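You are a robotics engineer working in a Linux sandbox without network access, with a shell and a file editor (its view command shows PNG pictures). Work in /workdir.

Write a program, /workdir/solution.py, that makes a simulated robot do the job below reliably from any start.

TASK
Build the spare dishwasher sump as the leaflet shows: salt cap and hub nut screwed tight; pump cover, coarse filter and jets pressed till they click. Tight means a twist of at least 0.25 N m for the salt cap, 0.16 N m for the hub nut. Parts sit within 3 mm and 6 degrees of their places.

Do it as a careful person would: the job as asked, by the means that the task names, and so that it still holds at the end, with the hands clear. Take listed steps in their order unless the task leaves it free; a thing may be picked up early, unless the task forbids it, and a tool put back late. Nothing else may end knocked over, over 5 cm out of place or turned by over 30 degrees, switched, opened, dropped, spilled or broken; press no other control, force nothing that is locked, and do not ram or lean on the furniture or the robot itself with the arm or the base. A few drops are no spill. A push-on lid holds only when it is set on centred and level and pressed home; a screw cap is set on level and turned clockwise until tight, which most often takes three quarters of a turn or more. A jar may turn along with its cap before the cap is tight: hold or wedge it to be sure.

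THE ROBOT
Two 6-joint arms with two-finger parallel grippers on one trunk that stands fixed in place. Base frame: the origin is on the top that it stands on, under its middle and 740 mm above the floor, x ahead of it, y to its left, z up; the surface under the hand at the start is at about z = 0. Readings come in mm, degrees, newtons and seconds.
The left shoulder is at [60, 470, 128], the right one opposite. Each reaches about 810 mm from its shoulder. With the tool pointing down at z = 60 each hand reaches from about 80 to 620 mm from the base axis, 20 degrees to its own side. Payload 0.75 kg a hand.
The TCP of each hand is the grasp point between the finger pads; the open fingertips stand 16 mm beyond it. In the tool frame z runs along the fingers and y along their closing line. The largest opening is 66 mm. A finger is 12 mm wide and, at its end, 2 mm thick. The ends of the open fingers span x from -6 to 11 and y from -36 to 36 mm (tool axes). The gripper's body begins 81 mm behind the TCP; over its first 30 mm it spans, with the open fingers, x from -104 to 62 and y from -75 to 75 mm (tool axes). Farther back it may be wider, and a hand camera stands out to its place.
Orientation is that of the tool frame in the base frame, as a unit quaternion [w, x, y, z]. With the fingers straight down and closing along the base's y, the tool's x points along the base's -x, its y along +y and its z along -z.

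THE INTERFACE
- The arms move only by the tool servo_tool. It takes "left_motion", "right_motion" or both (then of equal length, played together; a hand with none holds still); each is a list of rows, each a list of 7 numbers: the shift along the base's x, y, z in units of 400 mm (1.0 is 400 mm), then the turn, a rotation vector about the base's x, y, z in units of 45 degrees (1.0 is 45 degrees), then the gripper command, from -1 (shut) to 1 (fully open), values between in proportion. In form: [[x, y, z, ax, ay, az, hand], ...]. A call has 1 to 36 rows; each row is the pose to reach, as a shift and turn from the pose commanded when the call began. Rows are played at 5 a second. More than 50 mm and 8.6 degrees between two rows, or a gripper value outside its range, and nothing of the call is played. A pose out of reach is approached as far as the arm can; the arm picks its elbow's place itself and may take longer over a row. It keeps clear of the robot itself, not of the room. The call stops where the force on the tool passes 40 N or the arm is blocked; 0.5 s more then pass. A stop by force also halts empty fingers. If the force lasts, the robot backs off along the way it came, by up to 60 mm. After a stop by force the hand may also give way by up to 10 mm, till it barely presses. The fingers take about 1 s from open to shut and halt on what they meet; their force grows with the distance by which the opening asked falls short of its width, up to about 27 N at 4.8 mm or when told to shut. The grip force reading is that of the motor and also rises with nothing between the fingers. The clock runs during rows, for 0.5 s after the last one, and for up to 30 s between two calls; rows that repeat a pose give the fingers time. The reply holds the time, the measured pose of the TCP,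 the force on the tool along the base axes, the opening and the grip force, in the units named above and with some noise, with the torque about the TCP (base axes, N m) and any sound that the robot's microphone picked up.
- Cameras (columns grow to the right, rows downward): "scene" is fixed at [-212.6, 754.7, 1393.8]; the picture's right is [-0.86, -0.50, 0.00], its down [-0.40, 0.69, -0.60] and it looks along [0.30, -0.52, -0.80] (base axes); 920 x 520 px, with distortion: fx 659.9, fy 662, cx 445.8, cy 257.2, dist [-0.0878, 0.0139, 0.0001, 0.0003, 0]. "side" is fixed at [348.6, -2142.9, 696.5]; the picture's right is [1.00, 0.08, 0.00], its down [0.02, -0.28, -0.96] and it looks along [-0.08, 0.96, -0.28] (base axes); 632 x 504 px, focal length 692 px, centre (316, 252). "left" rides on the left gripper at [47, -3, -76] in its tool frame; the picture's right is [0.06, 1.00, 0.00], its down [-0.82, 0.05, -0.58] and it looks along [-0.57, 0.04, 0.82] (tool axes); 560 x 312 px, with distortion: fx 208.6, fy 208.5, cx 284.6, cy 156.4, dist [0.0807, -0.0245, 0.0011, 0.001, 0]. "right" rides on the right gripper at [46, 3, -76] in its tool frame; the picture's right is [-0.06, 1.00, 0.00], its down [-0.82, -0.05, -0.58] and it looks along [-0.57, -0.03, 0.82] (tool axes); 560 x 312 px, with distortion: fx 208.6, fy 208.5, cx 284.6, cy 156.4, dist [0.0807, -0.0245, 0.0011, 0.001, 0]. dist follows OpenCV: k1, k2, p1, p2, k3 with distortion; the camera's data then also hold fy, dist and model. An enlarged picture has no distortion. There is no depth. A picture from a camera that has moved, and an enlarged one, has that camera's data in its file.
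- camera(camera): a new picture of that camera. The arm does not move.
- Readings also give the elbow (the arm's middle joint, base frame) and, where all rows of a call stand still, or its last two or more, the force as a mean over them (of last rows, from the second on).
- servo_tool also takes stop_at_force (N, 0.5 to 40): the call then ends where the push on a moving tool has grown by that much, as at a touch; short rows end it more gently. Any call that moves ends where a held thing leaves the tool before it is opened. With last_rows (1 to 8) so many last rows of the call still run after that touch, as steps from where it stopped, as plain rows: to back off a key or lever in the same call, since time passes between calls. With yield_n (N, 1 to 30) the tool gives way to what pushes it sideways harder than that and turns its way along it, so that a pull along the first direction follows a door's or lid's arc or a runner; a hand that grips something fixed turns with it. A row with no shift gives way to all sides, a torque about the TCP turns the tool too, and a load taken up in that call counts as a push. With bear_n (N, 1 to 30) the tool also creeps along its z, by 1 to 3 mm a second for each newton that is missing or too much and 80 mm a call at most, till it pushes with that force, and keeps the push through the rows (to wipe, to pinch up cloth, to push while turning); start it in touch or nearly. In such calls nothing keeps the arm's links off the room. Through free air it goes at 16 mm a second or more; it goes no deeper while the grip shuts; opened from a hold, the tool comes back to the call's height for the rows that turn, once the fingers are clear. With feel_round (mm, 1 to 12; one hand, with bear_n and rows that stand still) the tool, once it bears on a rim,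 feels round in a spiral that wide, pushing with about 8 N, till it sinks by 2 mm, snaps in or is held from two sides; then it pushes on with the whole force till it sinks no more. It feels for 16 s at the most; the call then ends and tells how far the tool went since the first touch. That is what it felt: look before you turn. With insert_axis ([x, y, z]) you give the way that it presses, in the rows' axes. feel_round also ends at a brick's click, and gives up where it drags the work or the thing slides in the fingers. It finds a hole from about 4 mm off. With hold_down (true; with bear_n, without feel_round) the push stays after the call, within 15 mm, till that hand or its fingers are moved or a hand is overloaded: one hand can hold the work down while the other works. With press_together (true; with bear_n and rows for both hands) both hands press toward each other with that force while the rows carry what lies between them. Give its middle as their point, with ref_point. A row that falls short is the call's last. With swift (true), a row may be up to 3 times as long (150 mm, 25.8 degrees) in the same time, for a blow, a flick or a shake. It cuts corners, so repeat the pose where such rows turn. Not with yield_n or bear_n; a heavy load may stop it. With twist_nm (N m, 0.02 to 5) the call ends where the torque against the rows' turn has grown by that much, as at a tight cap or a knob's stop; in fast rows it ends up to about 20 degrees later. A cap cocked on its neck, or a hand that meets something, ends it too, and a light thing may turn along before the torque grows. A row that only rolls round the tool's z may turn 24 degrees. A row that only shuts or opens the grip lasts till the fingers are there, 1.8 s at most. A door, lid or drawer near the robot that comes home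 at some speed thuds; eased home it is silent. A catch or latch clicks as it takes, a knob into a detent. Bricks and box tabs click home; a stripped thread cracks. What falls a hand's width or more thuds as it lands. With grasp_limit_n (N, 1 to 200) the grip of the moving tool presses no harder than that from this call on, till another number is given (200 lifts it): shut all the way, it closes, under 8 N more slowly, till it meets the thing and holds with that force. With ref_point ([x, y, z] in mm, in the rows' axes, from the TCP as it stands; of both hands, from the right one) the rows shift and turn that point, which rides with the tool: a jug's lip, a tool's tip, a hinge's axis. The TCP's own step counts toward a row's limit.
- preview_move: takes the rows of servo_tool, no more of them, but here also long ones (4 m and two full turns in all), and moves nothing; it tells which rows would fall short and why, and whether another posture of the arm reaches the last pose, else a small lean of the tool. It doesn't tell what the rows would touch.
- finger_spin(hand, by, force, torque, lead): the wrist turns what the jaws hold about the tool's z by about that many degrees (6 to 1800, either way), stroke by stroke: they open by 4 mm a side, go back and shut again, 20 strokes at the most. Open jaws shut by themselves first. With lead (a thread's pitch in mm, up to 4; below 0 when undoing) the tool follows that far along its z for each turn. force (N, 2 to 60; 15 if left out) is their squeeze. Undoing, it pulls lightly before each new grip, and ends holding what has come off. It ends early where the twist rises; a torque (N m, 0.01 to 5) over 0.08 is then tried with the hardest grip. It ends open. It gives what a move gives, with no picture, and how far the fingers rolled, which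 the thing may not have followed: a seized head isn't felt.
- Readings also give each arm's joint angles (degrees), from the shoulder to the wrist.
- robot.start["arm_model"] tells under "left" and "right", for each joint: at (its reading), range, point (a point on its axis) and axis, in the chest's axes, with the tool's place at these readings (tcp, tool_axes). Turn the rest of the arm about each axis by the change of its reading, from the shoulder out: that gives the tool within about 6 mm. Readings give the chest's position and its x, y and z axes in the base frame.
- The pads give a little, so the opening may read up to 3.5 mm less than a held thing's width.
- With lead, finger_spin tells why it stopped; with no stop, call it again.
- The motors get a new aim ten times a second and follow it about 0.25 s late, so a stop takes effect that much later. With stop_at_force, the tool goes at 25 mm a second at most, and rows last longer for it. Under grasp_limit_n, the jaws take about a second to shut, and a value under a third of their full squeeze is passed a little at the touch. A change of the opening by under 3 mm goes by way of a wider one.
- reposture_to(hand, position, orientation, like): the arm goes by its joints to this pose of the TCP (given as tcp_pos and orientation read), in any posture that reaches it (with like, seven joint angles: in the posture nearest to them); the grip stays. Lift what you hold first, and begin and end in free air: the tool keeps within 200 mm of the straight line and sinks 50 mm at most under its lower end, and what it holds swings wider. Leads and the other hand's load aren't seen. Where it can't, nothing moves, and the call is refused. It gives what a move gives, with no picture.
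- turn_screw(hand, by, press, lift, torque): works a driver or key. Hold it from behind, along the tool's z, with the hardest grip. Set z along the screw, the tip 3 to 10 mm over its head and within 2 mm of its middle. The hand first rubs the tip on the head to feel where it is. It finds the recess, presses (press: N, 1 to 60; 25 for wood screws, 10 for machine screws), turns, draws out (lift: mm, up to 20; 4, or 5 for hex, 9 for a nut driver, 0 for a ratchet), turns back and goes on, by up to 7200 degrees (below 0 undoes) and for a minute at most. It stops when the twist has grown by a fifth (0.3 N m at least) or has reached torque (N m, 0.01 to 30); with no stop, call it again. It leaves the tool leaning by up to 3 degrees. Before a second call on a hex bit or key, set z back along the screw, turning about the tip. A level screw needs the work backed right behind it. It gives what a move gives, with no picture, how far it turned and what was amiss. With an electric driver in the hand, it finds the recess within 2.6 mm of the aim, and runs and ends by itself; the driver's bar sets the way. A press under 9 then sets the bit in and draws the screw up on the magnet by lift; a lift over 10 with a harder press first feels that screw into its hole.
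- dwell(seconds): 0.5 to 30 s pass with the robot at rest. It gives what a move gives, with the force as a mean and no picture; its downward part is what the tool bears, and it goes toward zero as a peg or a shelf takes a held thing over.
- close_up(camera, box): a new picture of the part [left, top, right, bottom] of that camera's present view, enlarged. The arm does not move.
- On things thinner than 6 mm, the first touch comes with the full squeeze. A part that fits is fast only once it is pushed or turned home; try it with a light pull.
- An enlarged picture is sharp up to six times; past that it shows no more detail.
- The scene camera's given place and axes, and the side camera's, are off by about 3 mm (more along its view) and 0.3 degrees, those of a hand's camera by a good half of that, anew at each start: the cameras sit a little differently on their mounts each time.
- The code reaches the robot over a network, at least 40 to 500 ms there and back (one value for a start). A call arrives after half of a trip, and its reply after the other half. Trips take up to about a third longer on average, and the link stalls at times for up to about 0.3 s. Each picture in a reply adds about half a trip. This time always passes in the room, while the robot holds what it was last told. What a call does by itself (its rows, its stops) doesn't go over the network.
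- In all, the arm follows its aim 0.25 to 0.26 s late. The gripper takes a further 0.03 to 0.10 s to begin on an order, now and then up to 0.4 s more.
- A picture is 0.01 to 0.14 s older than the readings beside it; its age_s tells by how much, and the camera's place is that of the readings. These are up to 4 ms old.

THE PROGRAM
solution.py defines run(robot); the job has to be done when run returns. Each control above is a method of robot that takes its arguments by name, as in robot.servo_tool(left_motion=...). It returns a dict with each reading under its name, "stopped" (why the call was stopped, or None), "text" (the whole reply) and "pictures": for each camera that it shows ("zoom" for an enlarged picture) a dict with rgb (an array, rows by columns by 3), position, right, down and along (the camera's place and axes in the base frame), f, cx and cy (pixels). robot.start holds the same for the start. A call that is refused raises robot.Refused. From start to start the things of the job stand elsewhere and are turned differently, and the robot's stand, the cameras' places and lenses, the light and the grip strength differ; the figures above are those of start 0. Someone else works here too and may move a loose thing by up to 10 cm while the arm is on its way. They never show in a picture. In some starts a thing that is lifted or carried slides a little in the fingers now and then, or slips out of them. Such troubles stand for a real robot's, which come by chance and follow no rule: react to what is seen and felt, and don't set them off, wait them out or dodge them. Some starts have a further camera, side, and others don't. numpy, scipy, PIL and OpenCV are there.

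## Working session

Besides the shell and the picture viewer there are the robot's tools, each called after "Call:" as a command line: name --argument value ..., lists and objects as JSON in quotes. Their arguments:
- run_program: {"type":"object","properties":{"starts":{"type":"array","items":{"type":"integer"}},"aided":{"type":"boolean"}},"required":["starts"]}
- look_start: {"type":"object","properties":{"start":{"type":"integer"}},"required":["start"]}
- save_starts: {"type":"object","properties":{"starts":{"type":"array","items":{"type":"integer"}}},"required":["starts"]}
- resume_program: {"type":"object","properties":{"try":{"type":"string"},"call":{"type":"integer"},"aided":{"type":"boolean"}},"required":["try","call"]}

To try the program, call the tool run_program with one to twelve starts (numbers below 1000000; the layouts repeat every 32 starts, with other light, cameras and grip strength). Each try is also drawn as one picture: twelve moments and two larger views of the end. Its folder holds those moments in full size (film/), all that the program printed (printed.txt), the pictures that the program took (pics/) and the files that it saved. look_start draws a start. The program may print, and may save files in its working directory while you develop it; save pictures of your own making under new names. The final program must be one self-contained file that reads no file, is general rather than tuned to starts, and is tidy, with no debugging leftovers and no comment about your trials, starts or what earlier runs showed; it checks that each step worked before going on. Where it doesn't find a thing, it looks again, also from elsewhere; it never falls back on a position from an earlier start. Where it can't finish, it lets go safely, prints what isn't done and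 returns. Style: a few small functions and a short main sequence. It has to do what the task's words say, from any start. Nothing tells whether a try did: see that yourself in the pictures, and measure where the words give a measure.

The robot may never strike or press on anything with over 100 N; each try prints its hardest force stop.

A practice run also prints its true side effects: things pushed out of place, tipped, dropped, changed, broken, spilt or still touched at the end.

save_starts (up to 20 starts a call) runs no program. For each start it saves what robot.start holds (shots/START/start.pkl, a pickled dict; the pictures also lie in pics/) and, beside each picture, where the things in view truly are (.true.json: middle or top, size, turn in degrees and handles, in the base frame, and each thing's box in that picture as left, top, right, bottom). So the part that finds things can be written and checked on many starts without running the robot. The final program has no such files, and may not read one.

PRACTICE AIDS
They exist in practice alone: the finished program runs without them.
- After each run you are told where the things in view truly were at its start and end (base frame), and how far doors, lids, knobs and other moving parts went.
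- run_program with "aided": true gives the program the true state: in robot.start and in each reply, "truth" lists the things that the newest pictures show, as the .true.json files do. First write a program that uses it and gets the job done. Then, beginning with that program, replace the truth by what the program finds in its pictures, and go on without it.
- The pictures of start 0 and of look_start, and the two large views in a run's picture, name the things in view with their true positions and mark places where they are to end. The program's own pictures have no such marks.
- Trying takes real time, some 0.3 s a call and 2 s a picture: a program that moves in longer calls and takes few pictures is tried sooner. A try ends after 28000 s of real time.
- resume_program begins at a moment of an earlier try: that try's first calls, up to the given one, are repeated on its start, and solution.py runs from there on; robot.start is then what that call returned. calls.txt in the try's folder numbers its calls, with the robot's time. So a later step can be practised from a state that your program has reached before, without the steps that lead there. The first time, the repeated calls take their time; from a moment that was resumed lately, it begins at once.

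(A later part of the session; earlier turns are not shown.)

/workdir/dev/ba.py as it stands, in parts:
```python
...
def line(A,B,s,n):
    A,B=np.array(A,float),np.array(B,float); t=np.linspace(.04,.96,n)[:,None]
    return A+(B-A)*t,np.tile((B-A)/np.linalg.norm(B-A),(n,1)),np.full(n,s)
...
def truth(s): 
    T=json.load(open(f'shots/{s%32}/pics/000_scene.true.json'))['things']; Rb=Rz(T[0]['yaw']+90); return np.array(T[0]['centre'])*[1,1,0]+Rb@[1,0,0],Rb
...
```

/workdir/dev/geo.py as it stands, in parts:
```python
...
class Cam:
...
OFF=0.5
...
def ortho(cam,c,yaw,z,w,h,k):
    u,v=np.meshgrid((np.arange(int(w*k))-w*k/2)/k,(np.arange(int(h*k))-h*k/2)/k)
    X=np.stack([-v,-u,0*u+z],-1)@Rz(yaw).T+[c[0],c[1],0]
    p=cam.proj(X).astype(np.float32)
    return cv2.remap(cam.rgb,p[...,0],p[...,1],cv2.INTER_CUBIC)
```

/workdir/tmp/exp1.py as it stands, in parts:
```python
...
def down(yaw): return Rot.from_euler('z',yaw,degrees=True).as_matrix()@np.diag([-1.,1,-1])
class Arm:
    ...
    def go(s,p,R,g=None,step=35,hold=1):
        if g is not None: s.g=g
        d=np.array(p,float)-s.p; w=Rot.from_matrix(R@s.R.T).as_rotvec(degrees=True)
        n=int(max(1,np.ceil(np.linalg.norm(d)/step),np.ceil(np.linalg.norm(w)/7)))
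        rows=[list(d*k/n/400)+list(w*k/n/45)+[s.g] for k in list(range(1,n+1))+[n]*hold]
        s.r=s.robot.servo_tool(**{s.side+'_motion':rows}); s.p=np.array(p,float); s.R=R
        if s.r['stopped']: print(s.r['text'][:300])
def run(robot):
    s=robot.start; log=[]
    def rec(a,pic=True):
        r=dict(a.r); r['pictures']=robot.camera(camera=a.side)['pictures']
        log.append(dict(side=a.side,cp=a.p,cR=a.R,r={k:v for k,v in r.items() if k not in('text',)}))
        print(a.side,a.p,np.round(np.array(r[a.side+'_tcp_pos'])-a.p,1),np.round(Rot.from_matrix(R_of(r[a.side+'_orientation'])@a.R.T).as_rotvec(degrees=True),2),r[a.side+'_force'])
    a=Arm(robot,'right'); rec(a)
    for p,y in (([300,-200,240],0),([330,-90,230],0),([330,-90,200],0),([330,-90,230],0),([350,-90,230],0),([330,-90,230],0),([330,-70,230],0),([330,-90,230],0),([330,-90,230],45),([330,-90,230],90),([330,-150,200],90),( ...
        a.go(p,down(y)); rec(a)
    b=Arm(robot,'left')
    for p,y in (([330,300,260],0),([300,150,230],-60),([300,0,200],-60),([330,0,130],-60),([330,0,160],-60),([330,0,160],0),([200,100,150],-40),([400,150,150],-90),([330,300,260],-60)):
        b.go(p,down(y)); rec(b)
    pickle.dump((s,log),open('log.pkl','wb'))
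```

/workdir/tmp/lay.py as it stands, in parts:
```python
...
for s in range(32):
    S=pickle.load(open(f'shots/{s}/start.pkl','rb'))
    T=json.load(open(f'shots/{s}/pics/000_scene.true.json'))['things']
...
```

```bash
cd /workdir
cat > dev/kin.py <<'E'
import numpy as np
from scipy.spatial.transform import Rotation as Rot
np.set_printoptions(suppress=True,linewidth=200,precision=2)
def R_of(q): return Rot.from_quat([q[1],q[2],q[3],q[0]]).as_matrix()
J6=[0,1,3,4,5,6]
def fk(M,q):
    R=np.eye(3);t=np.zeros(3);ax=[];pt=[]
    for j,qq in zip(J6,q):
        a=np.array(M['axis'][j]);a/=np.linalg.norm(a);p=np.array(M['point'][j]); ax.append(R@a);pt.append(R@p+t+[0,0,128])
        Q=Rot.from_rotvec(a*(qq-M['at'][j]),degrees=True).as_matrix(); t=t+R@(p-Q@p); R=R@Q
    p=R@M['tcp']+t+[0,0,128]; ax=np.array(ax)
    return p,R@np.array(M['tool_axes']).T,np.r_[np.cross(ax,p-pt).T*np.pi/180,ax.T]
def ik(M,p,R,q):
    q=np.array(q,float)
    for _ in range(8):
        a,B,J=fk(M,q); q+=np.linalg.solve(J,np.r_[p-a,Rot.from_matrix(R@B.T).as_rotvec(degrees=True)])
    return q
E
cat > tmp/k2.py <<'E'
import sys,pickle; sys.path.insert(0,'dev')
from kin import *
for s in (12,1):
  S,L=pickle.load(open(f'runs/008_start{s}/log.pkl','rb'))
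  for side in('right',):
    M=S['arm_model'][side];qp=None
    for l in L:
        if l['side']!=side: continue
        r=l['r'];q0=np.array(r[side+'_joint angles'])[J6]; q=ik(M,r[side+'_tcp_pos'],R_of(r[side+'_orientation']),q0); qc=ik(M,l['cp'],l['cR'],q0)
        J=fk(M,q)[2]; tau=J[:3].T@r[side+'_force']*.0573+J[3:].T@r[side+'_torque']
        if qp is not None: print((qc-qp).round(0),qc-q,-tau)
        qp=qc
E
python3 tmp/k2.py
```

```text
[ 51.  16. -13.  -0.  -3.  51.] [-0.15  0.25 -0.81  0.28 -0.11 -0.02] [ 0.08 -0.92 -3.63 -0.02 -1.99  0.01]
[  6.  22. -29.   0.   7.   6.] [-0.31 -0.06 -0.41  0.54 -0.28  0.  ] [-0.43 -1.1  -3.85 -0.27 -2.71  0.05]
[-0. -1.  7. -0. -6. -0.] [-0.3  -0.71  0.72  0.53 -0.76 -0.16] [-0.36  1.15  2.52 -0.25  1.36 -0.02]
[ 0.  1. -7.  0.  6.  0.] [-0.3  -0.63  0.44  0.54 -0.57 -0.1 ] [-0.11 -1.66 -4.29 -0.12 -2.79  0.04]
[-2.  3. -5. -0.  2. -2.] [-0.43 -0.61  0.43  0.56 -0.55 -0.55] [-0.17 -2.1  -4.52 -0.11 -2.99 -0.02]
[ 2. -3.  5.  0. -2.  2.] [-0.36 -2.19  1.33  0.6  -0.97 -0.04] [0.22 0.92 4.38 0.07 3.34 0.03]
[ 1.  4. -7.  0.  3.  1.] [-0.22 -0.51  0.08  0.52 -0.33  0.11] [ 0.01 -2.   -4.43 -0.06 -3.01  0.02]
[-1. -4.  7. -0. -3. -1.] [-0.38 -2.08  1.09  0.59 -0.85 -0.41] [-0.02  0.6   4.49 -0.04  3.63  0.01]
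[  0.  -0.   0.  -0.   0. -45.] [-0.25 -1.25 -0.22  0.32  0.04 -0.28] [ 0.37 -1.1  -0.16  0.2   0.53 -0.01]
[  0.  -0.   0.  -0.  -0. -45.] [-0.   -1.25 -0.22 -0.21  0.22 -0.11] [-0.38 -1.14  0.07 -0.07  0.91 -0.04]
[ -5. -11.  22.  -0. -11.  -5.] [ 0.27 -1.19  0.31 -0.23 -0.48  0.12] [ 0.22 -0.04  4.04  0.17  2.9  -0.  ]
[  1.  -4.  21.   0. -17.  31.] [ 0.09 -0.65 -0.18 -0.19  0.03  0.16] [ 0.    0.1   3.79 -0.05  2.3  -0.02]
[ 0.  3.  4. -0. -7.  0.] [ 0.05  0.77 -0.62 -0.17  0.41  0.13] [ 0.3   1.42  1.12  0.04 -0.16 -0.05]
[-0. -3. -4.  0.  7. -0.] [ 0.   -0.58 -1.46 -0.1   0.84  0.14] [ 0.03 -1.76 -0.82 -0.07  0.59 -0.03]
[18.  2. -3.  0.  1. 58.] [-0.25  0.56 -0.98  0.56  0.2  -0.28] [ 0.29 -1.14 -3.76  0.01 -1.86 -0.05]
[ -8. -28.  27.  -0.   0. -38.] [-0.3  -0.18 -0.02  0.34  0.25 -0.61] [ 0.03  0.27  3.15  0.04  2.16 -0.03]
[-26.  11.  -3.  -0.  -8. -46.] [ 0.29  0.74 -0.96 -0.51 -0.24  0.57] [-0.1  -0.69 -3.12  0.03 -1.91  0.02]
[ 0.  4.  4. -0. -8.  0.] [ 0.38  0.82 -0.19 -0.56 -0.18  0.75] [-0.08  1.15  1.02  0.02 -0.27  0.03]
[-16.   7. -18.  -0.  11. -36.] [ 0.22  0.32 -1.01 -0.51  0.34  0.11] [-0.21 -0.35 -2.85 -0.02 -1.45  0.01]
[ -3. -26.   7.   0.  18.  17.] [ 0.73 -0.14 -0.07 -0.62  0.24  0.85] [-0.04  0.08  2.93  0.03  2.14  0.02]
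[ 39.  15. -15.   0.  -0. 129.] [-0.28  0.08 -0.56  0.7  -0.21  0.06] [ 0.24 -0.87 -3.08  0.25 -1.26 -0.01]
[-28. -11.  -4.  -0.  15. -48.] [-0.8  -0.78 -0.51  0.55  0.11 -0.72] [ 0.18 -1.39 -1.15  0.11  0.57 -0.01]
[ 25.  17. -14.   0.  -3.  25.] [-0.25  0.21 -0.08  0.23 -0.39 -0.01] [-0.15 -0.93 -2.96 -0.19 -1.68  0.01]
[  6.  22. -29.   0.   7.   6.] [-0.12  0.3  -1.28  0.36  0.68  0.05] [ 0.58 -1.19 -3.64  0.16 -2.43  0.02]
[ 0. -1.  7. -0. -6. -0.] [-0.1  -0.62  0.34  0.31 -0.34  0.03] [-0.01  1.07  2.73 -0.08  1.62  0.03]
[-0.  1. -7.  0.  6.  0.] [-0.15  0.17 -0.63  0.36  0.16 -0.09] [ 0.19 -1.09 -3.52 -0.01 -2.43 -0.  ]
[-2.  3. -5. -0.  2. -2.] [-0.08  0.42 -1.13  0.3   0.51 -0.02] [ 0.05 -1.07 -3.51 -0.04 -2.58 -0.  ]
[ 2. -3.  5.  0. -2.  2.] [-0.05 -1.04 -0.69  0.33  0.28  0.12] [ 0.05  0.18  3.7  -0.01  3.16  0.03]
[ 1.  4. -7.  0.  3.  1.] [-0.18  0.55 -1.57  0.45  0.76  0.02] [-0.32 -1.61 -4.08 -0.18 -2.89  0.04]
[-1. -4.  7. -0. -3. -1.] [-0.21 -1.37 -0.38  0.4   0.2  -0.16] [ 0.17  0.33  4.03  0.04  3.35 -0.01]
[  0.   0.  -0.  -0.   0. -45.] [ 0.02 -1.17 -0.39 -0.15  0.02 -0.18] [ 0.18 -1.86 -0.85  0.14  0.31 -0.03]
[  0.  -0.   0.  -0.  -0. -45.] [ 0.21 -1.03  0.59 -0.78 -0.71 -0.08] [-0.12 -0.67 -1.46 -0.01 -0.91 -0.08]
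[ -5. -11.  22.  -0. -11.  -5.] [ 0.5  -1.15  0.3  -0.81 -0.7   0.37] [ 0.35  0.15  3.53  0.08  2.43 -0.  ]
[  1.  -4.  21.   0. -17.  31.] [ 0.72 -0.8  -0.42 -0.65  0.23  0.84] [ 0.13 -0.04  3.15  0.16  2.01  0.07]
[-0.  3.  4. -0. -7.  0.] [ 0.5   0.4   0.02 -0.52 -0.37  0.47] [ 0.38  0.98  0.61  0.1  -0.25 -0.03]
[ 0. -3. -4.  0.  7. -0.] [ 0.57 -1.3  -0.15 -0.65 -0.16  0.53] [ 0.36 -1.87 -0.83  0.1   0.58  0.01]
[18.  2. -3.  0.  1. 58.] [ 0.19  0.65 -1.16  0.17  0.47  0.28] [ 0.11 -0.14 -2.76  0.15 -1.66  0.04]
[ -8. -28.  27.  -0.   0. -38.] [ 0.03  0.21  0.16 -0.07 -0.46  0.21] [-0.19  0.12  2.58 -0.21  1.82 -0.03]
[-26.  11.  -3.  -0.  -8. -46.] [ 0.31  0.71 -0.31 -0.76 -0.86  0.69] [-0.17 -0.42 -2.59 -0.06 -1.3   0.  ]
[-0.  4.  4. -0. -8.  0.] [ 0.76  0.63  0.43 -0.69 -1.06  1.35] [-0.41  0.77  0.79 -0.17 -0.1   0.02]
[-16.   8. -18.  -0.  11. -36.] [ 0.47 -0.3  -0.01 -0.85 -0.45  0.97] [-0.1  -0.57 -2.96  0.02 -1.52  0.  ]
[ -3. -26.   7.   0.  18.  17.] [ 0.6  -0.72  0.18 -0.67 -0.3   1.13] [-0.2   0.08  2.92 -0.19  1.85 -0.03]
[ 39.  15. -15.   0.  -0. 129.] [ 0.08 -0.1  -0.18  0.3  -0.09  0.23] [-0.04 -0.39 -2.7  -0.1  -1.35  0.04]
[-28. -11.  -4.  -0.  15. -48.] [-0.35 -0.96 -0.02  0.05  0.05 -0.34] [ 0.02 -1.48 -0.81  0.03  0.75 -0.  ]
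```

```bash
cd /workdir; python3 - <<'E'
s=open('tmp/exp1.py').read()
s=s[:s.index('def run(')]
open('tmp/head.py','w').write(s)
s+='''
def run(robot):
    s=robot.start; log=[]
    a=Arm(robot,'right'); a.R=down(0)
    def rec(tag): log.append(dict(tag=tag,cp=a.p,cR=a.R,r={k:v for k,v in a.r.items() if k not in('text','pictures')}))
    for P in ([300,-170,170],[360,-90,170]):
        P=np.array(P,float); a.go(P,down(60)); rec('go')
        for _ in range(2): a.r=robot.dwell(seconds=2); rec('dwell')
        rad=np.array([P[0]-60,P[1]+470,0]); rad/=np.linalg.norm(rad); tan=np.cross([0,0,1],rad)
        for n,d in (('z',np.array([0,0,1.])),('r',rad),('t',tan)):
            for k in [1]*8+[-1]*16+[1]*8:
                a.go(a.p+d*k*(1.5 if n!='t' else .7),a.R,hold=0); rec(n)
        for k in [1,1,1,-1,-1,-1,-1,1,1,-1,-1,1]:
            a.go(a.p+[0,0,k*12],a.R,hold=0); rec('Z')
    pickle.dump((s['arm_model'],log),open('log.pkl','wb'))
'''
open('solution.py','w').write(s)
E
```

```text
(no output)
```

Call:
run_program --starts '[12]'

```text
start 12: the program ran to its end; ended at 218 s after 222 calls; force stops 0; side effects: none; picture: runs/009_start12/film.png
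truly, at the start (base frame, mm): sump base middle [347.0, -94.0, 66.0], turned -94.0 degrees; pump impeller middle [129.0, -240.0, 14.0], turned -123.0 degrees; fine filter middle [218.0, 147.0, 25.0], turned -122.0 degrees; flat sieve middle [340.0, 209.0, 8.0], turned -71.0 degrees; salt seal middle [438.0, -329.0, 4.0], turned -96.0 degrees; thrust ring middle [308.0, -289.0, 5.0], turned -83.0 degrees; spray arm middle [203.0, -104.0, 12.0], turned -90.0 degrees; hub washer middle [366.0, -292.0, 4.0], turned -88.0 degrees; pump cover middle [209.0, -357.0, 14.0], turned -75.0 degrees; coarse filter middle [202.0, 236.0, 32.0], turned -73.0 degrees; salt cap middle [531.0, -373.0, 10.0], turned -79.0 degrees; hub nut middle [379.0, 109.0, 10.0], turned -98.0 degrees; blue jet middle [230.0, -283.0, 8.0], turned -99.0 degrees; blue jet middle [269.0, -412.0, 8.0], turned -68.0 degrees; blue jet middle [416.0, -272.0, 8.0], turned -106.0 degrees; blue jet middle [454.0, -411.0, 8.0], turned -61.0 degrees
truly, at the end (base frame, mm): sump base middle [347.0, -94.0, 66.0], turned -94.0 degrees; fine filter middle [218.0, 147.0, 25.0], turned -122.0 degrees; flat sieve middle [340.0, 209.0, 8.0], turned -71.0 degrees; salt seal middle [438.0, -329.0, 4.0], turned -96.0 degrees; thrust ring middle [308.0, -289.0, 5.0], turned -83.0 degrees; spray arm middle [203.0, -104.0, 12.0], turned -90.0 degrees; hub washer middle [366.0, -292.0, 4.0], turned -88.0 degrees; pump cover middle [209.0, -357.0, 14.0], turned -75.0 degrees; coarse filter middle [202.0, 236.0, 32.0], turned -73.0 degrees; salt cap middle [531.0, -373.0, 10.0], turned -79.0 degrees; hub nut middle [379.0, 109.0, 10.0], turned -98.0 degrees; blue jet middle [230.0, -283.0, 8.0], turned -99.0 degrees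; blue jet middle [269.0, -412.0, 8.0], turned -68.0 degrees; blue jet middle [416.0, -272.0, 8.0], turned -106.0 degrees; blue jet middle [454.0, -411.0, 8.0], turned -61.0 degrees; orange jet middle [276.0, -353.0, 8.0], turned -113.0 degrees
```

```bash
cd /workdir; cat > dev/plot.py <<'E'
import numpy as np,cv2
COL=[(0,0,220),(0,160,0),(220,0,0),(0,150,220),(200,0,200),(160,160,0)]
def plots(series,fn,w=1700,h=220):
    out=[]
    for name,Y in series:
        Y=np.array(Y,float).reshape(len(Y),-1); im=np.full((h,w,3),255,np.uint8); lo,hi=np.nanmin(Y),np.nanmax(Y); hi+=1e-6
        y=lambda v:int(h-12-(v-lo)/(hi-lo)*(h-24)); st=10**np.floor(np.log10((hi-lo)/2)); st*=2 if (hi-lo)/st>10 else 1
        for v in np.arange(np.ceil(lo/st)*st,hi,st): cv2.line(im,(40,y(v)),(w,y(v)),(220,220,220)); cv2.putText(im,f'{v:.3g}',(0,y(v)+4),0,.4,(0,0,0))
        x=lambda i:int(45+i*(w-50)/len(Y))
        for i in range(0,len(Y),10): cv2.line(im,(x(i),0),(x(i),h),(235,235,235)); cv2.putText(im,str(i),(x(i),h-2),0,.35,(0,0,0))
        for k in range(Y.shape[1]):
            for i in range(len(Y)):
                cv2.circle(im,(x(i),y(Y[i,k])),2,COL[k%6],-1)
                if i: cv2.line(im,(x(i-1),y(Y[i-1,k])),(x(i),y(Y[i,k])),COL[k%6],1,cv2.LINE_AA)
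        cv2.putText(im,name,(50,14),0,.5,(0,0,0)); im[-1]=0; out.append(im)
    cv2.imwrite(fn,np.vstack(out))
E
cat > tmp/k3.py <<'E'
import sys,pickle; sys.path.insert(0,'dev')
from kin import *; from plot import *
M,L=pickle.load(open('runs/009_start12/log.pkl','rb')); M=M['right']; side='right'
L=L[:111]
Q=[];C=[];P=[];CP=[];F=[]
P0=L[0]['cp'];rad=np.array([P0[0]-60,P0[1]+470,0]); rad/=np.linalg.norm(rad); B=np.array([rad,np.cross([0,0,1],rad),[0,0,1]])
for l in L:
    r=l['r'];q0=np.array(r[side+'_joint angles'])[J6]; Q.append(ik(M,r[side+'_tcp_pos'],R_of(r[side+'_orientation']),q0)); C.append(ik(M,l['cp'],l['cR'],q0))
    P.append(B@(r[side+'_tcp_pos']-P0));CP.append(B@(l['cp']-P0));F.append(B@r[side+'_force'])
Q,C,P,CP=map(np.array,(Q,C,P,CP))
plots([('cmd r,t,z (red,green,blue) + actual',np.clip(np.c_[CP,P],-20,20)),('err',P-CP),('j2 cmd,act, j4 cmd,act',np.clip(np.c_[C[:,1]-C[0,1],Q[:,1]-C[0,1],C[:,2]-C[0,2],Q[:,2]-C[0,2]],-4,4)),('joint err',(C-Q)[:,[0,1,2,4]]),('F',F)],'tmp/a.png',h=230)
E
python3 tmp/k3.py
```

```text
(no output)
```

View /workdir/tmp/a.png

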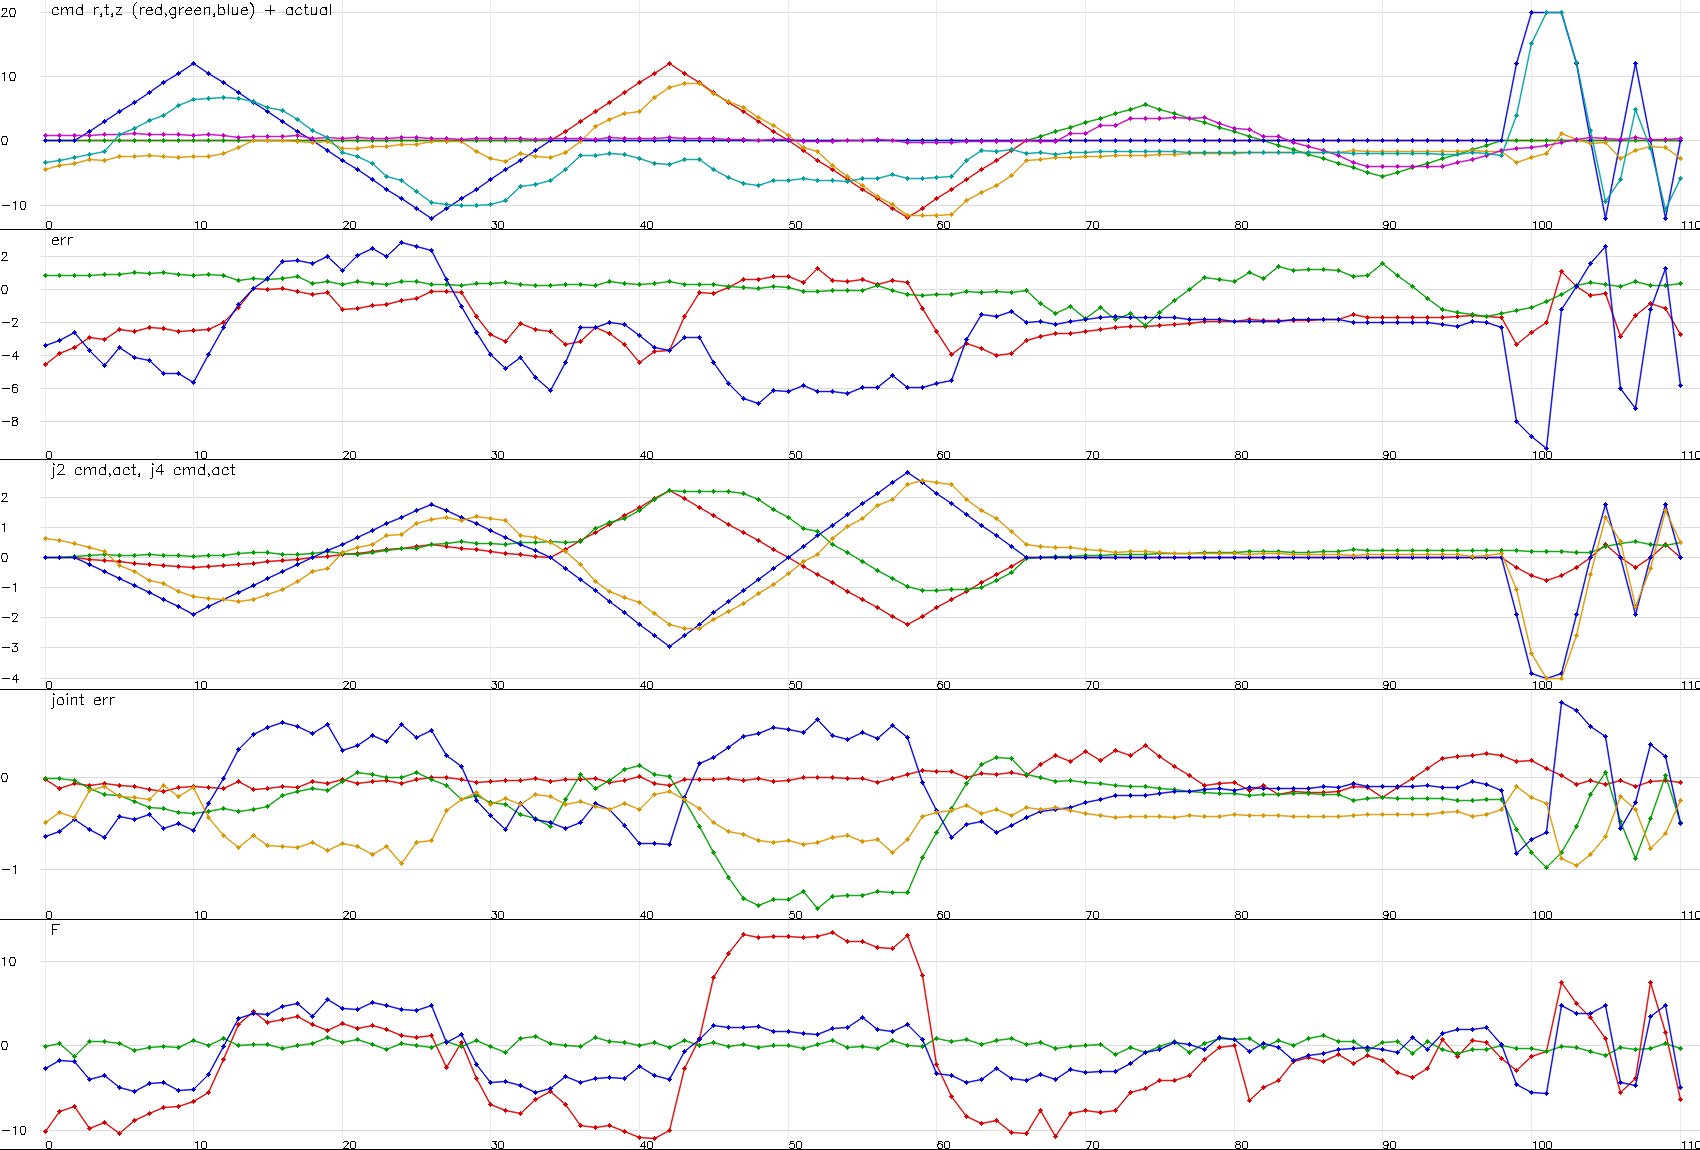

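```bash
cd /workdir
cat > tmp/o1.py <<'E'
import sys; sys.path.insert(0,'dev')
from geo import *
ims=[]
for s in (0,1,2,4,7,9,12,15,18,19,24,29):
    S=pickle.load(open(f'shots/{s}/start.pkl','rb')); c=Cam(S['pictures']['scene'])
    im=ortho(c,(330,-50),0,0,1000,700,.6)[...,::-1].copy()
    for x in range(0,700,100): cv2.line(im,(0,int(210-(x-330)*.6)),(600,int(210-(x-330)*.6)),(0,255,255) if x==500 else (0,160,160),1)
    for y in range(-500,500,100): cv2.line(im,(int(300-(y+50)*.6),0),(int(300-(y+50)*.6),420),(0,255,255) if y==0 else (0,160,160),1)
    cv2.putText(im,str(s),(5,20),0,.7,(255,255,255),2); ims.append(im)
cv2.imwrite('tmp/a.png',np.vstack([np.hstack(ims[i*3:i*3+3]) for i in range(4)]))
E
python3 tmp/o1.py
```

```text
(no output)
```

View /workdir/tmp/a.png

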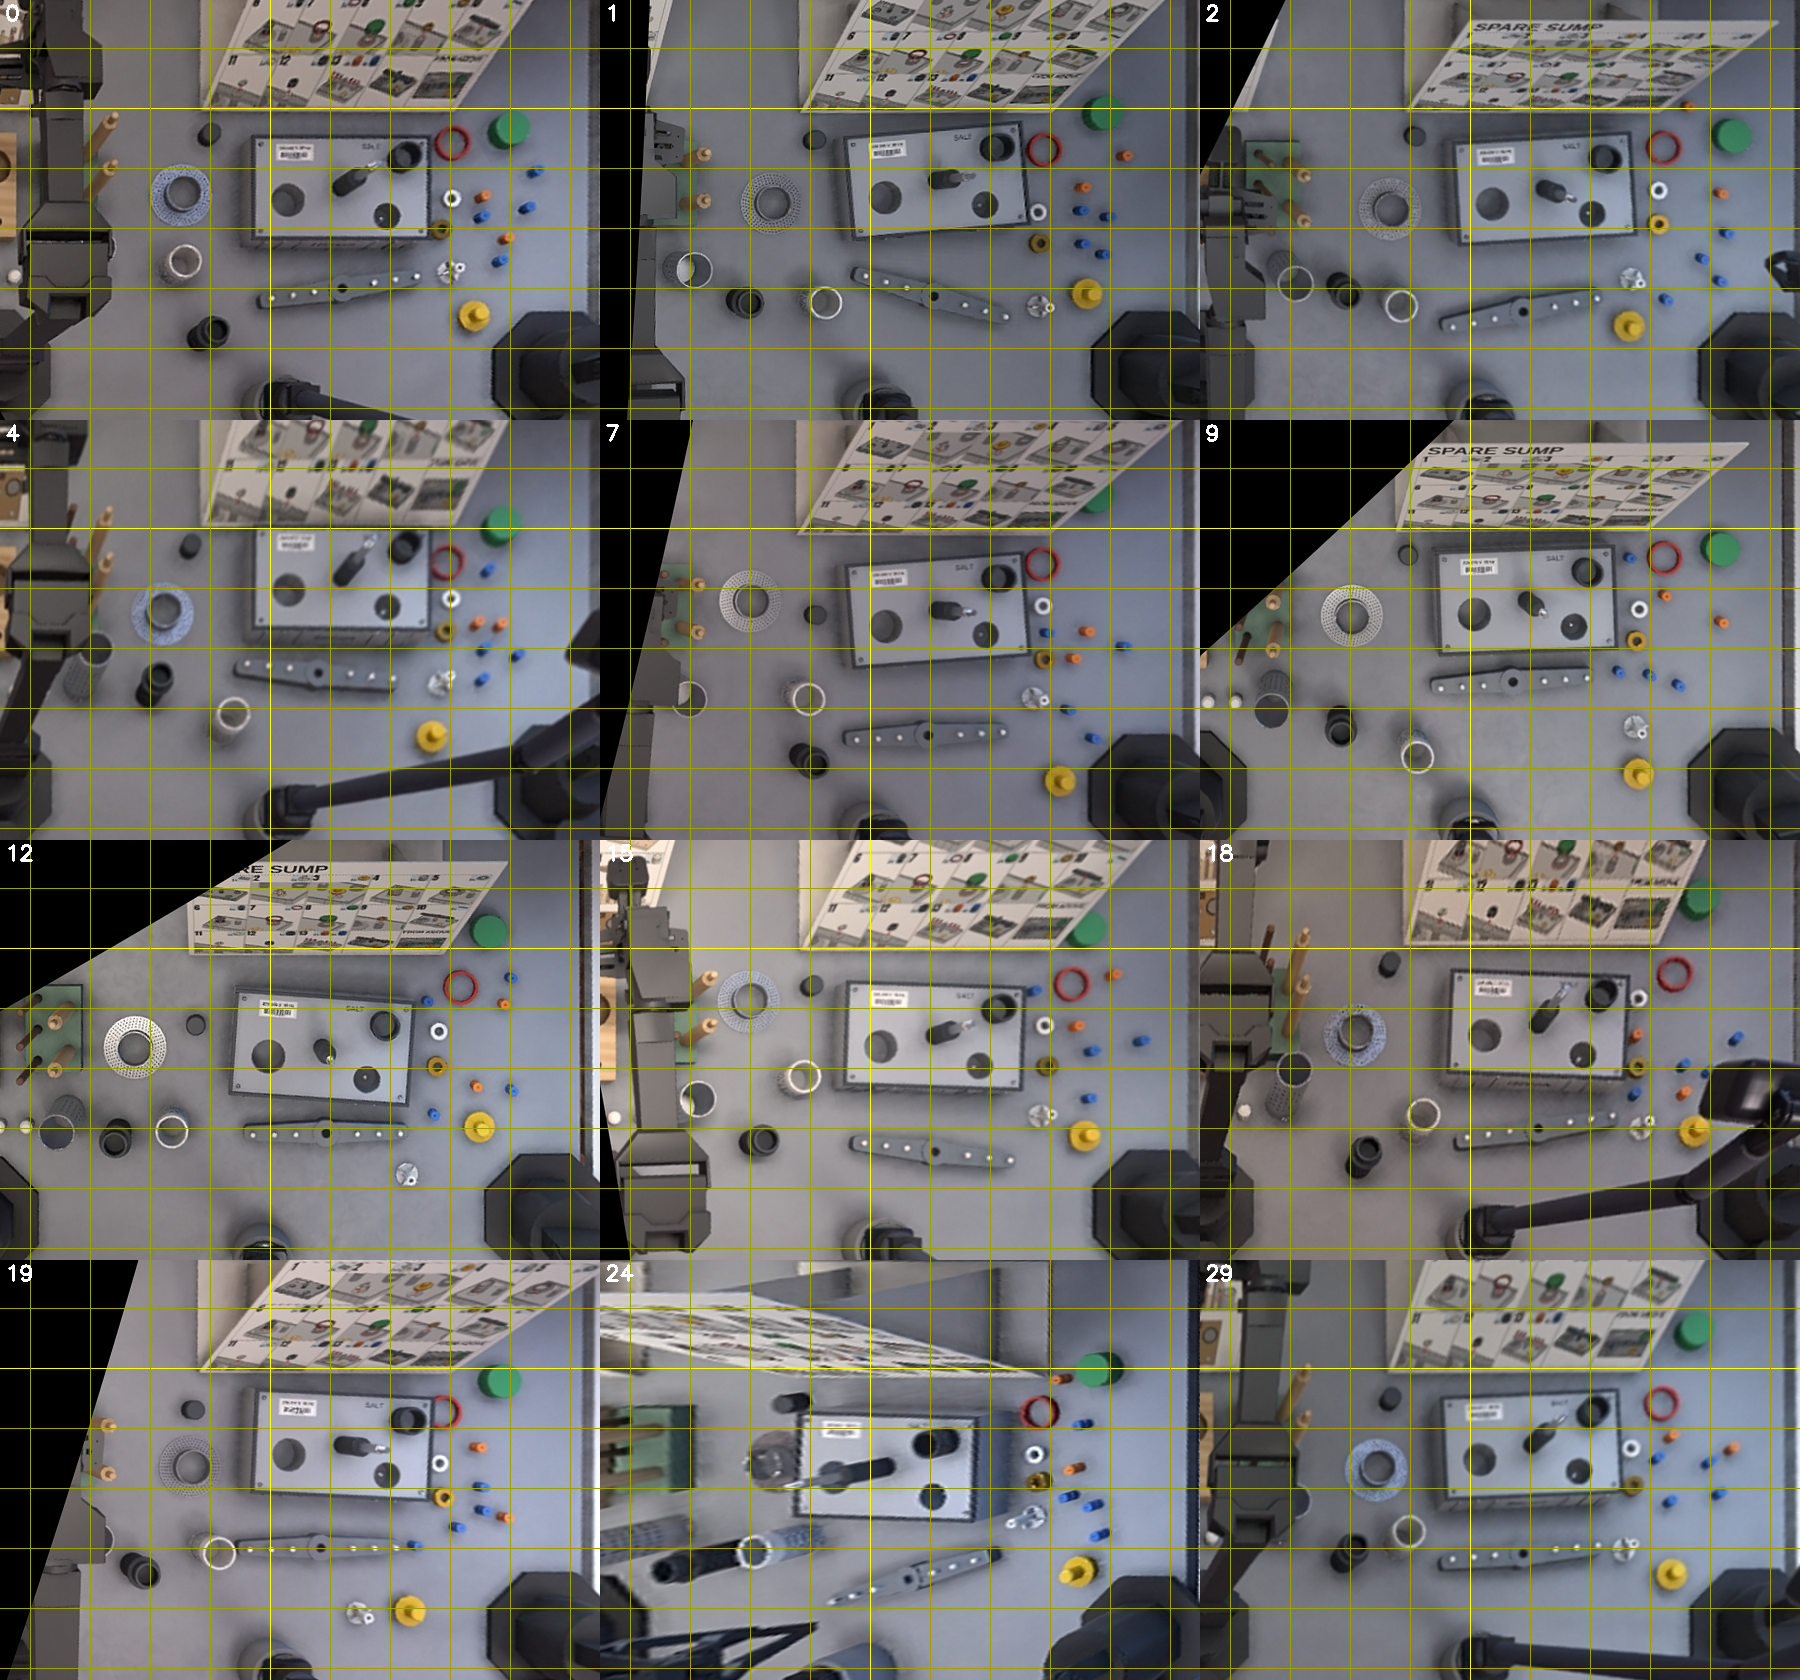

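```bash
cd /workdir
(cat tmp/head.py; cat <<'E'
def proj(p,X):
    d=np.array(X)-p['position']; x,y,z=d@p['right'],d@p['down'],d@p['along']; x/=z;y/=z
    return p['cx']+p['f']*x,p['cy']+p.get('fy',p['f'])*y
def run(robot):
    s=robot.start; log=[]
    a=Arm(robot,'right'); a.R=down(0)
    def rec(tag,pic): log.append(dict(tag=tag,pic=pic,r={k:v for k,v in a.r.items() if k not in('text','pictures')}))
    def zoom(cam,u,v,z):
        H,W=s['pictures'][cam]['rgb'].shape[:2]
        return robot.close_up(camera=cam,box=[u-W/2/z,v-H/2/z,u+W/2/z,v+H/2/z])['pictures']['zoom']
    for y,g in((0,1),(90,1),(90,-.5),(45,-.5)):
        a.go([380,-400,150],down(y),g,hold=5); rec('side',zoom('side',*proj(s['pictures']['side'],[380,-400,225]),6))
    rec('scene',zoom('scene',*proj(s['pictures']['scene'],[380,-400,225]),4))
    for g in (1,.3,-.5,-1):
        a.go([250,-200,120],down(-20),g,hold=5); rec('hand',robot.camera(camera='right')['pictures']['right']); rec('zoom',zoom('right',285,140,2.5))
    pickle.dump((s,log),open('log.pkl','wb'))
E
) > solution.py
```

```text
(no output)
```

Call:
run_program --starts '[12]'

```text
start 12: the program ran to its end; ended at 28 s after 21 calls; force stops 0; side effects: none; picture: runs/010_start12/film.png
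truly, at the start (base frame, mm): sump base middle [347.0, -94.0, 66.0], turned -94.0 degrees; pump impeller middle [129.0, -240.0, 14.0], turned -123.0 degrees; fine filter middle [218.0, 147.0, 25.0], turned -122.0 degrees; flat sieve middle [340.0, 209.0, 8.0], turned -71.0 degrees; salt seal middle [438.0, -329.0, 4.0], turned -96.0 degrees; thrust ring middle [308.0, -289.0, 5.0], turned -83.0 degrees; spray arm middle [203.0, -104.0, 12.0], turned -90.0 degrees; hub washer middle [366.0, -292.0, 4.0], turned -88.0 degrees; pump cover middle [209.0, -357.0, 14.0], turned -75.0 degrees; coarse filter middle [202.0, 236.0, 32.0], turned -73.0 degrees; salt cap middle [531.0, -373.0, 10.0], turned -79.0 degrees; hub nut middle [379.0, 109.0, 10.0], turned -98.0 degrees; blue jet middle [230.0, -283.0, 8.0], turned -99.0 degrees; blue jet middle [269.0, -412.0, 8.0], turned -68.0 degrees; blue jet middle [416.0, -272.0, 8.0], turned -106.0 degrees; blue jet middle [454.0, -411.0, 8.0], turned -61.0 degrees
truly, at the end (base frame, mm): sump base middle [347.0, -94.0, 66.0], turned -94.0 degrees; fine filter middle [218.0, 147.0, 25.0], turned -122.0 degrees; flat sieve middle [340.0, 209.0, 8.0], turned -71.0 degrees; salt seal middle [438.0, -329.0, 4.0], turned -96.0 degrees; thrust ring middle [308.0, -289.0, 5.0], turned -83.0 degrees; spray arm middle [203.0, -104.0, 12.0], turned -90.0 degrees; hub washer middle [366.0, -292.0, 4.0], turned -88.0 degrees; pump cover middle [209.0, -357.0, 14.0], turned -75.0 degrees; coarse filter middle [202.0, 236.0, 32.0], turned -73.0 degrees; salt cap middle [531.0, -373.0, 10.0], turned -79.0 degrees; hub nut middle [379.0, 109.0, 10.0], turned -98.0 degrees; blue jet middle [230.0, -283.0, 8.0], turned -99.0 degrees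; blue jet middle [269.0, -412.0, 8.0], turned -68.0 degrees; blue jet middle [416.0, -272.0, 8.0], turned -106.0 degrees; blue jet middle [454.0, -411.0, 8.0], turned -61.0 degrees; orange jet middle [276.0, -353.0, 8.0], turned -113.0 degrees
```

```bash
cd /workdir; cat > tmp/o2.py <<'E'
import sys; sys.path.insert(0,'dev')
from geo import *; from kin import *
S,L=pickle.load(open('runs/010_start12/log.pkl','rb'))
ims=[]
for l in L[:4]:
    c=Cam(l['pic']); p=np.array(l['r']['right_tcp_pos']); k=2.4
    u,v=np.meshgrid((np.arange(640)-320)/k,(np.arange(520)-450)/k); X=p+np.stack([u,0*u,-v],-1); q=c.proj(X).astype(np.float32)
    im=cv2.remap(c.rgb,q[...,0],q[...,1],cv2.INTER_CUBIC)[...,::-1]; im=(255*(im/255.)**.6).astype(np.uint8).copy()
    for x in range(-120,121,20): cv2.line(im,(int(320+x*k),0),(int(320+x*k),520),(0,255,255) if x==0 else (0,130,130),1)
    for z in range(-20,200,20): cv2.line(im,(0,int(450-z*k)),(640,int(450-z*k)),(0,255,255) if z==0 else (0,130,130),1)
    ims.append(im)
cv2.imwrite('tmp/a.png',np.vstack([np.hstack(ims[:2]),np.hstack(ims[2:])]))
a=[(255*(l['pic']['rgb'][...,::-1]/255.)**.6).astype(np.uint8) for l in L[5:]]
cv2.imwrite('tmp/b.png',np.vstack([np.hstack(a[i*2:i*2+2]) for i in range(4)]))
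print([(l['r']['right_finger_gap'],l['r']['right_gripper_force']) for l in L])
E
python3 tmp/o2.py
```

```text
[(65.7, 0.1), (65.7, 0.1), (16.2, 0.0), (16.2, 0.2), (16.2, 0.2), (65.7, 0.1), (65.7, 0.1), (42.7, 0.0), (42.7, 0.0), (16.7, 0.0), (16.7, 0.0), (0.0, 25.6), (0.0, 25.6)]
```

View /workdir/tmp/a.png

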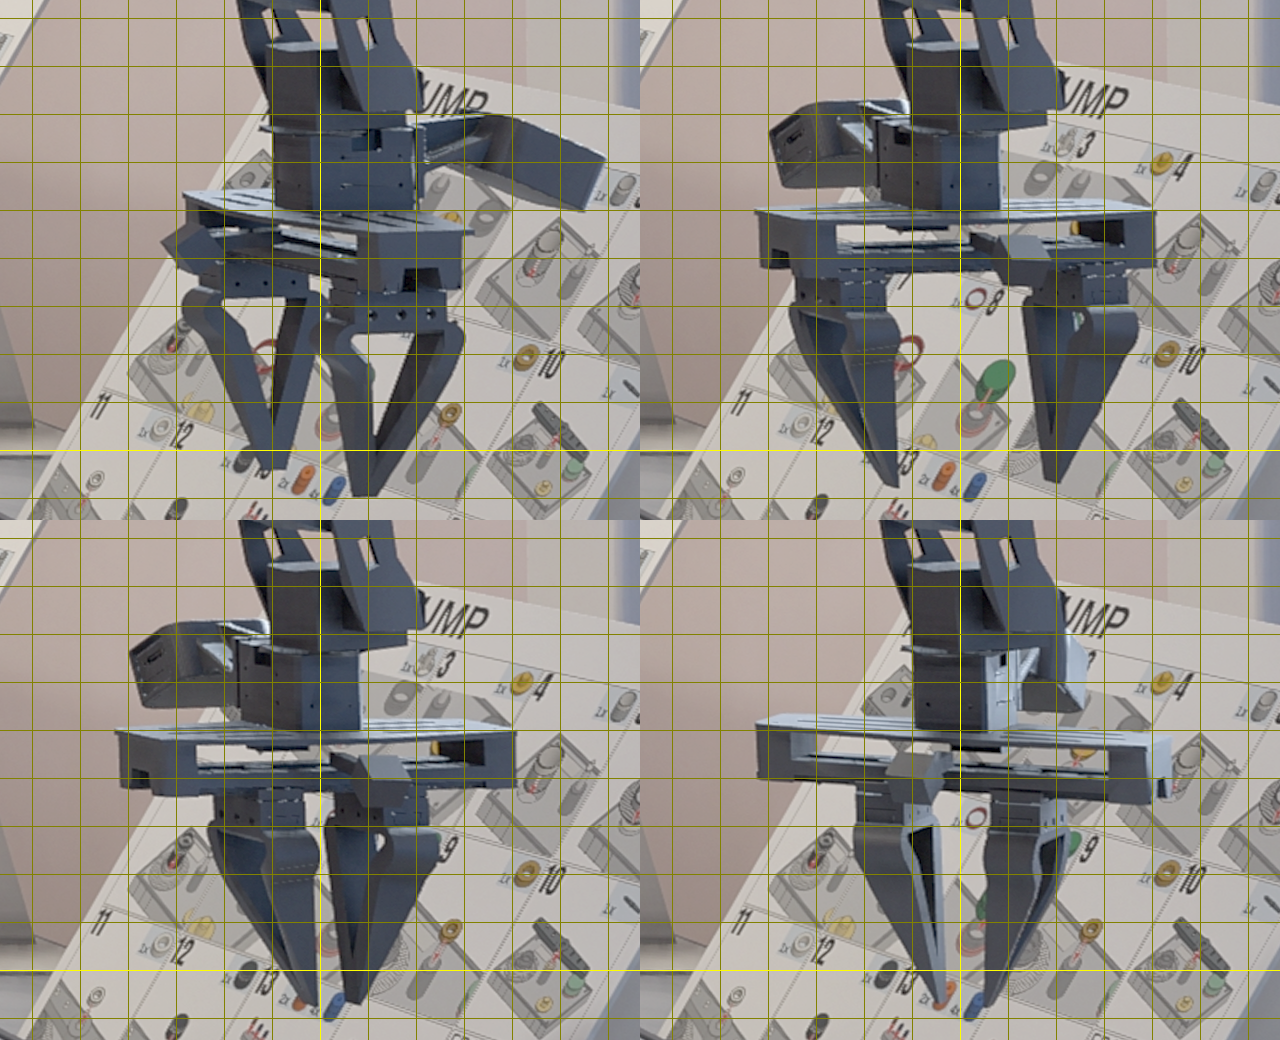

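View /workdir/tmp/b.png

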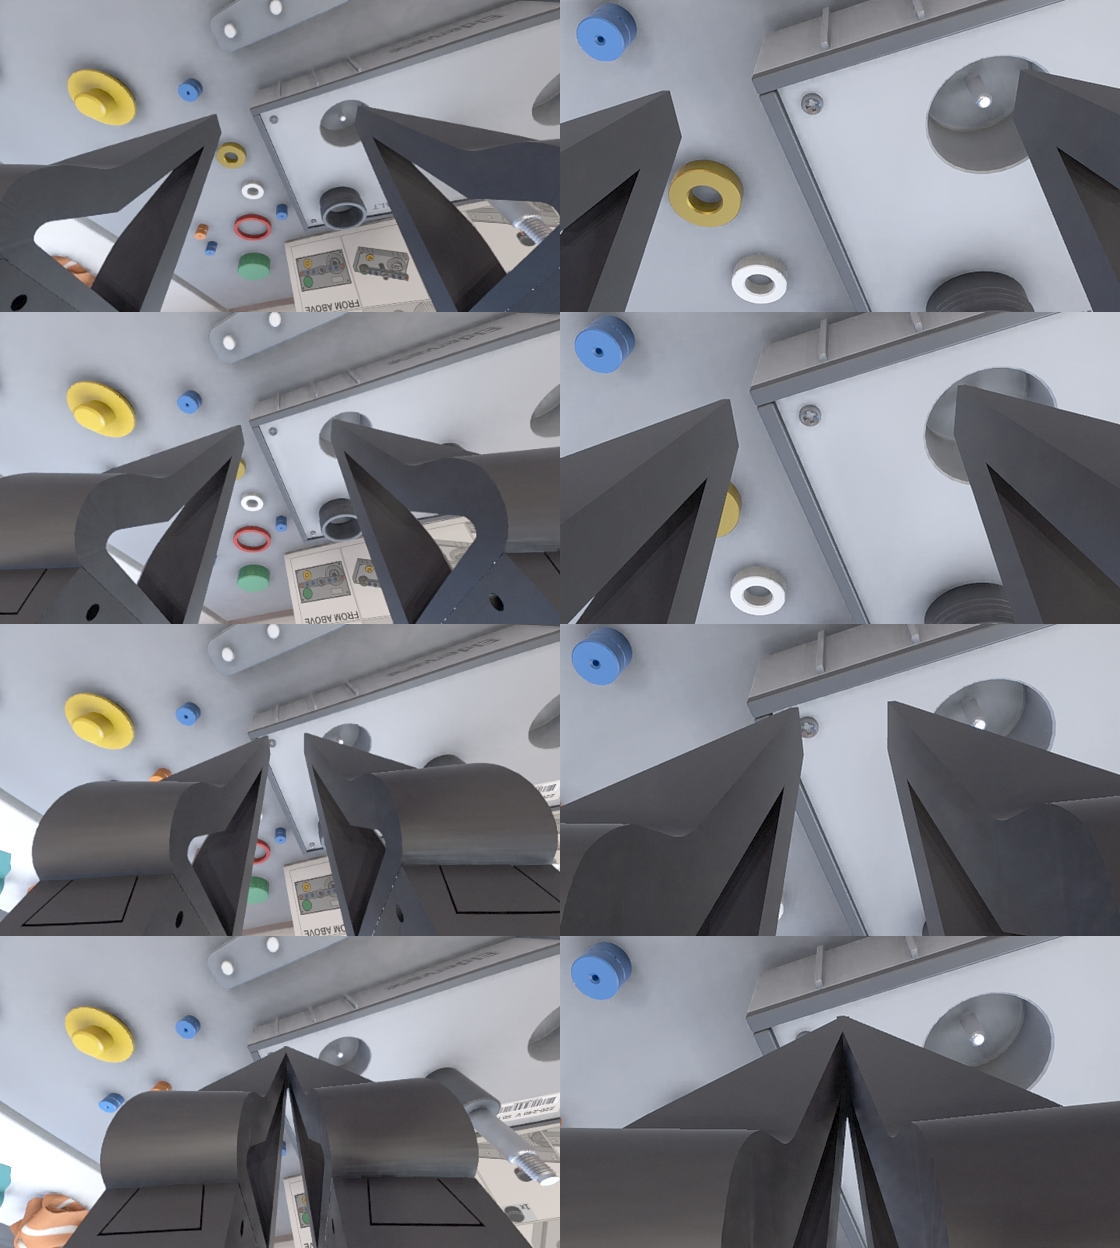

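```bash
cd /workdir
cat > tmp/p1.py <<'E'
import sys; sys.path.insert(0,'dev')
from ba import *
g,V=pickle.load(open('tmp/V2.pkl','rb'))
names=['pump impeller','pump cover','fine filter','flat sieve','coarse filter','salt seal','salt cap','thrust ring','hub washer','hub nut','blue jet']
out=[]
for si,s in enumerate((24,12,11,30,19)):
    T,o=pickle.load(open(f'runs/006_start{s}/geo.pkl','rb')); c,Rb=truth(s); v=V[si*3]
    cams=[Cam(p) for p in o]
    for cam in cams: cam.pos=Rb@v['pos']+c; cam.R=Rb@v['R']
    out.append((T,cams))
pickle.dump(out,open('tmp/cams.pkl','wb'))
# side-on rectified crops with mm grid
def crop(cam,c,k=5,w=64,h=80):
    d=cam.pos-c; d[2]=0; d/=np.linalg.norm(d); e=np.cross([0,0,1],d)
    u,v=np.meshgrid((np.arange(w*k)-w*k/2)/k,(np.arange(h*k)-h*k+22*k)/k); X=c+u[...,None]*e-v[...,None]*[0,0,1]; q=cam.proj(X).astype(np.float32)
    im=cv2.remap(cam.rgb,q[...,0],q[...,1],cv2.INTER_CUBIC)[...,::-1]; im=(255*(im/255.)**.7).astype(np.uint8).copy()
    for x in range(-30,31,10): cv2.line(im,(int(w*k/2+x*k),0),(int(w*k/2+x*k),12),(0,255,255),1)
    return im
ims=[]
for n in names:
  for T,cams in (out[0],out[4]):
    t=[t for t in T if t['name']==n][0]; c=np.array(t['centre'])*[1,1,0]
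    best=max(cams[1:],key=lambda cam:min(min(cam.proj(t['centre'])),*(np.array([920,518])-cam.proj(t['centre']))))
    if n in ('pump impeller','pump cover','coarse filter','hub nut','salt cap','blue jet'): ims.append(crop(best,c,h=100))
cv2.imwrite('tmp/a.png',np.vstack([np.hstack(ims[0::2]),np.hstack(ims[1::2])]))
E
python3 tmp/p1.py
```

```text
(no output)
```

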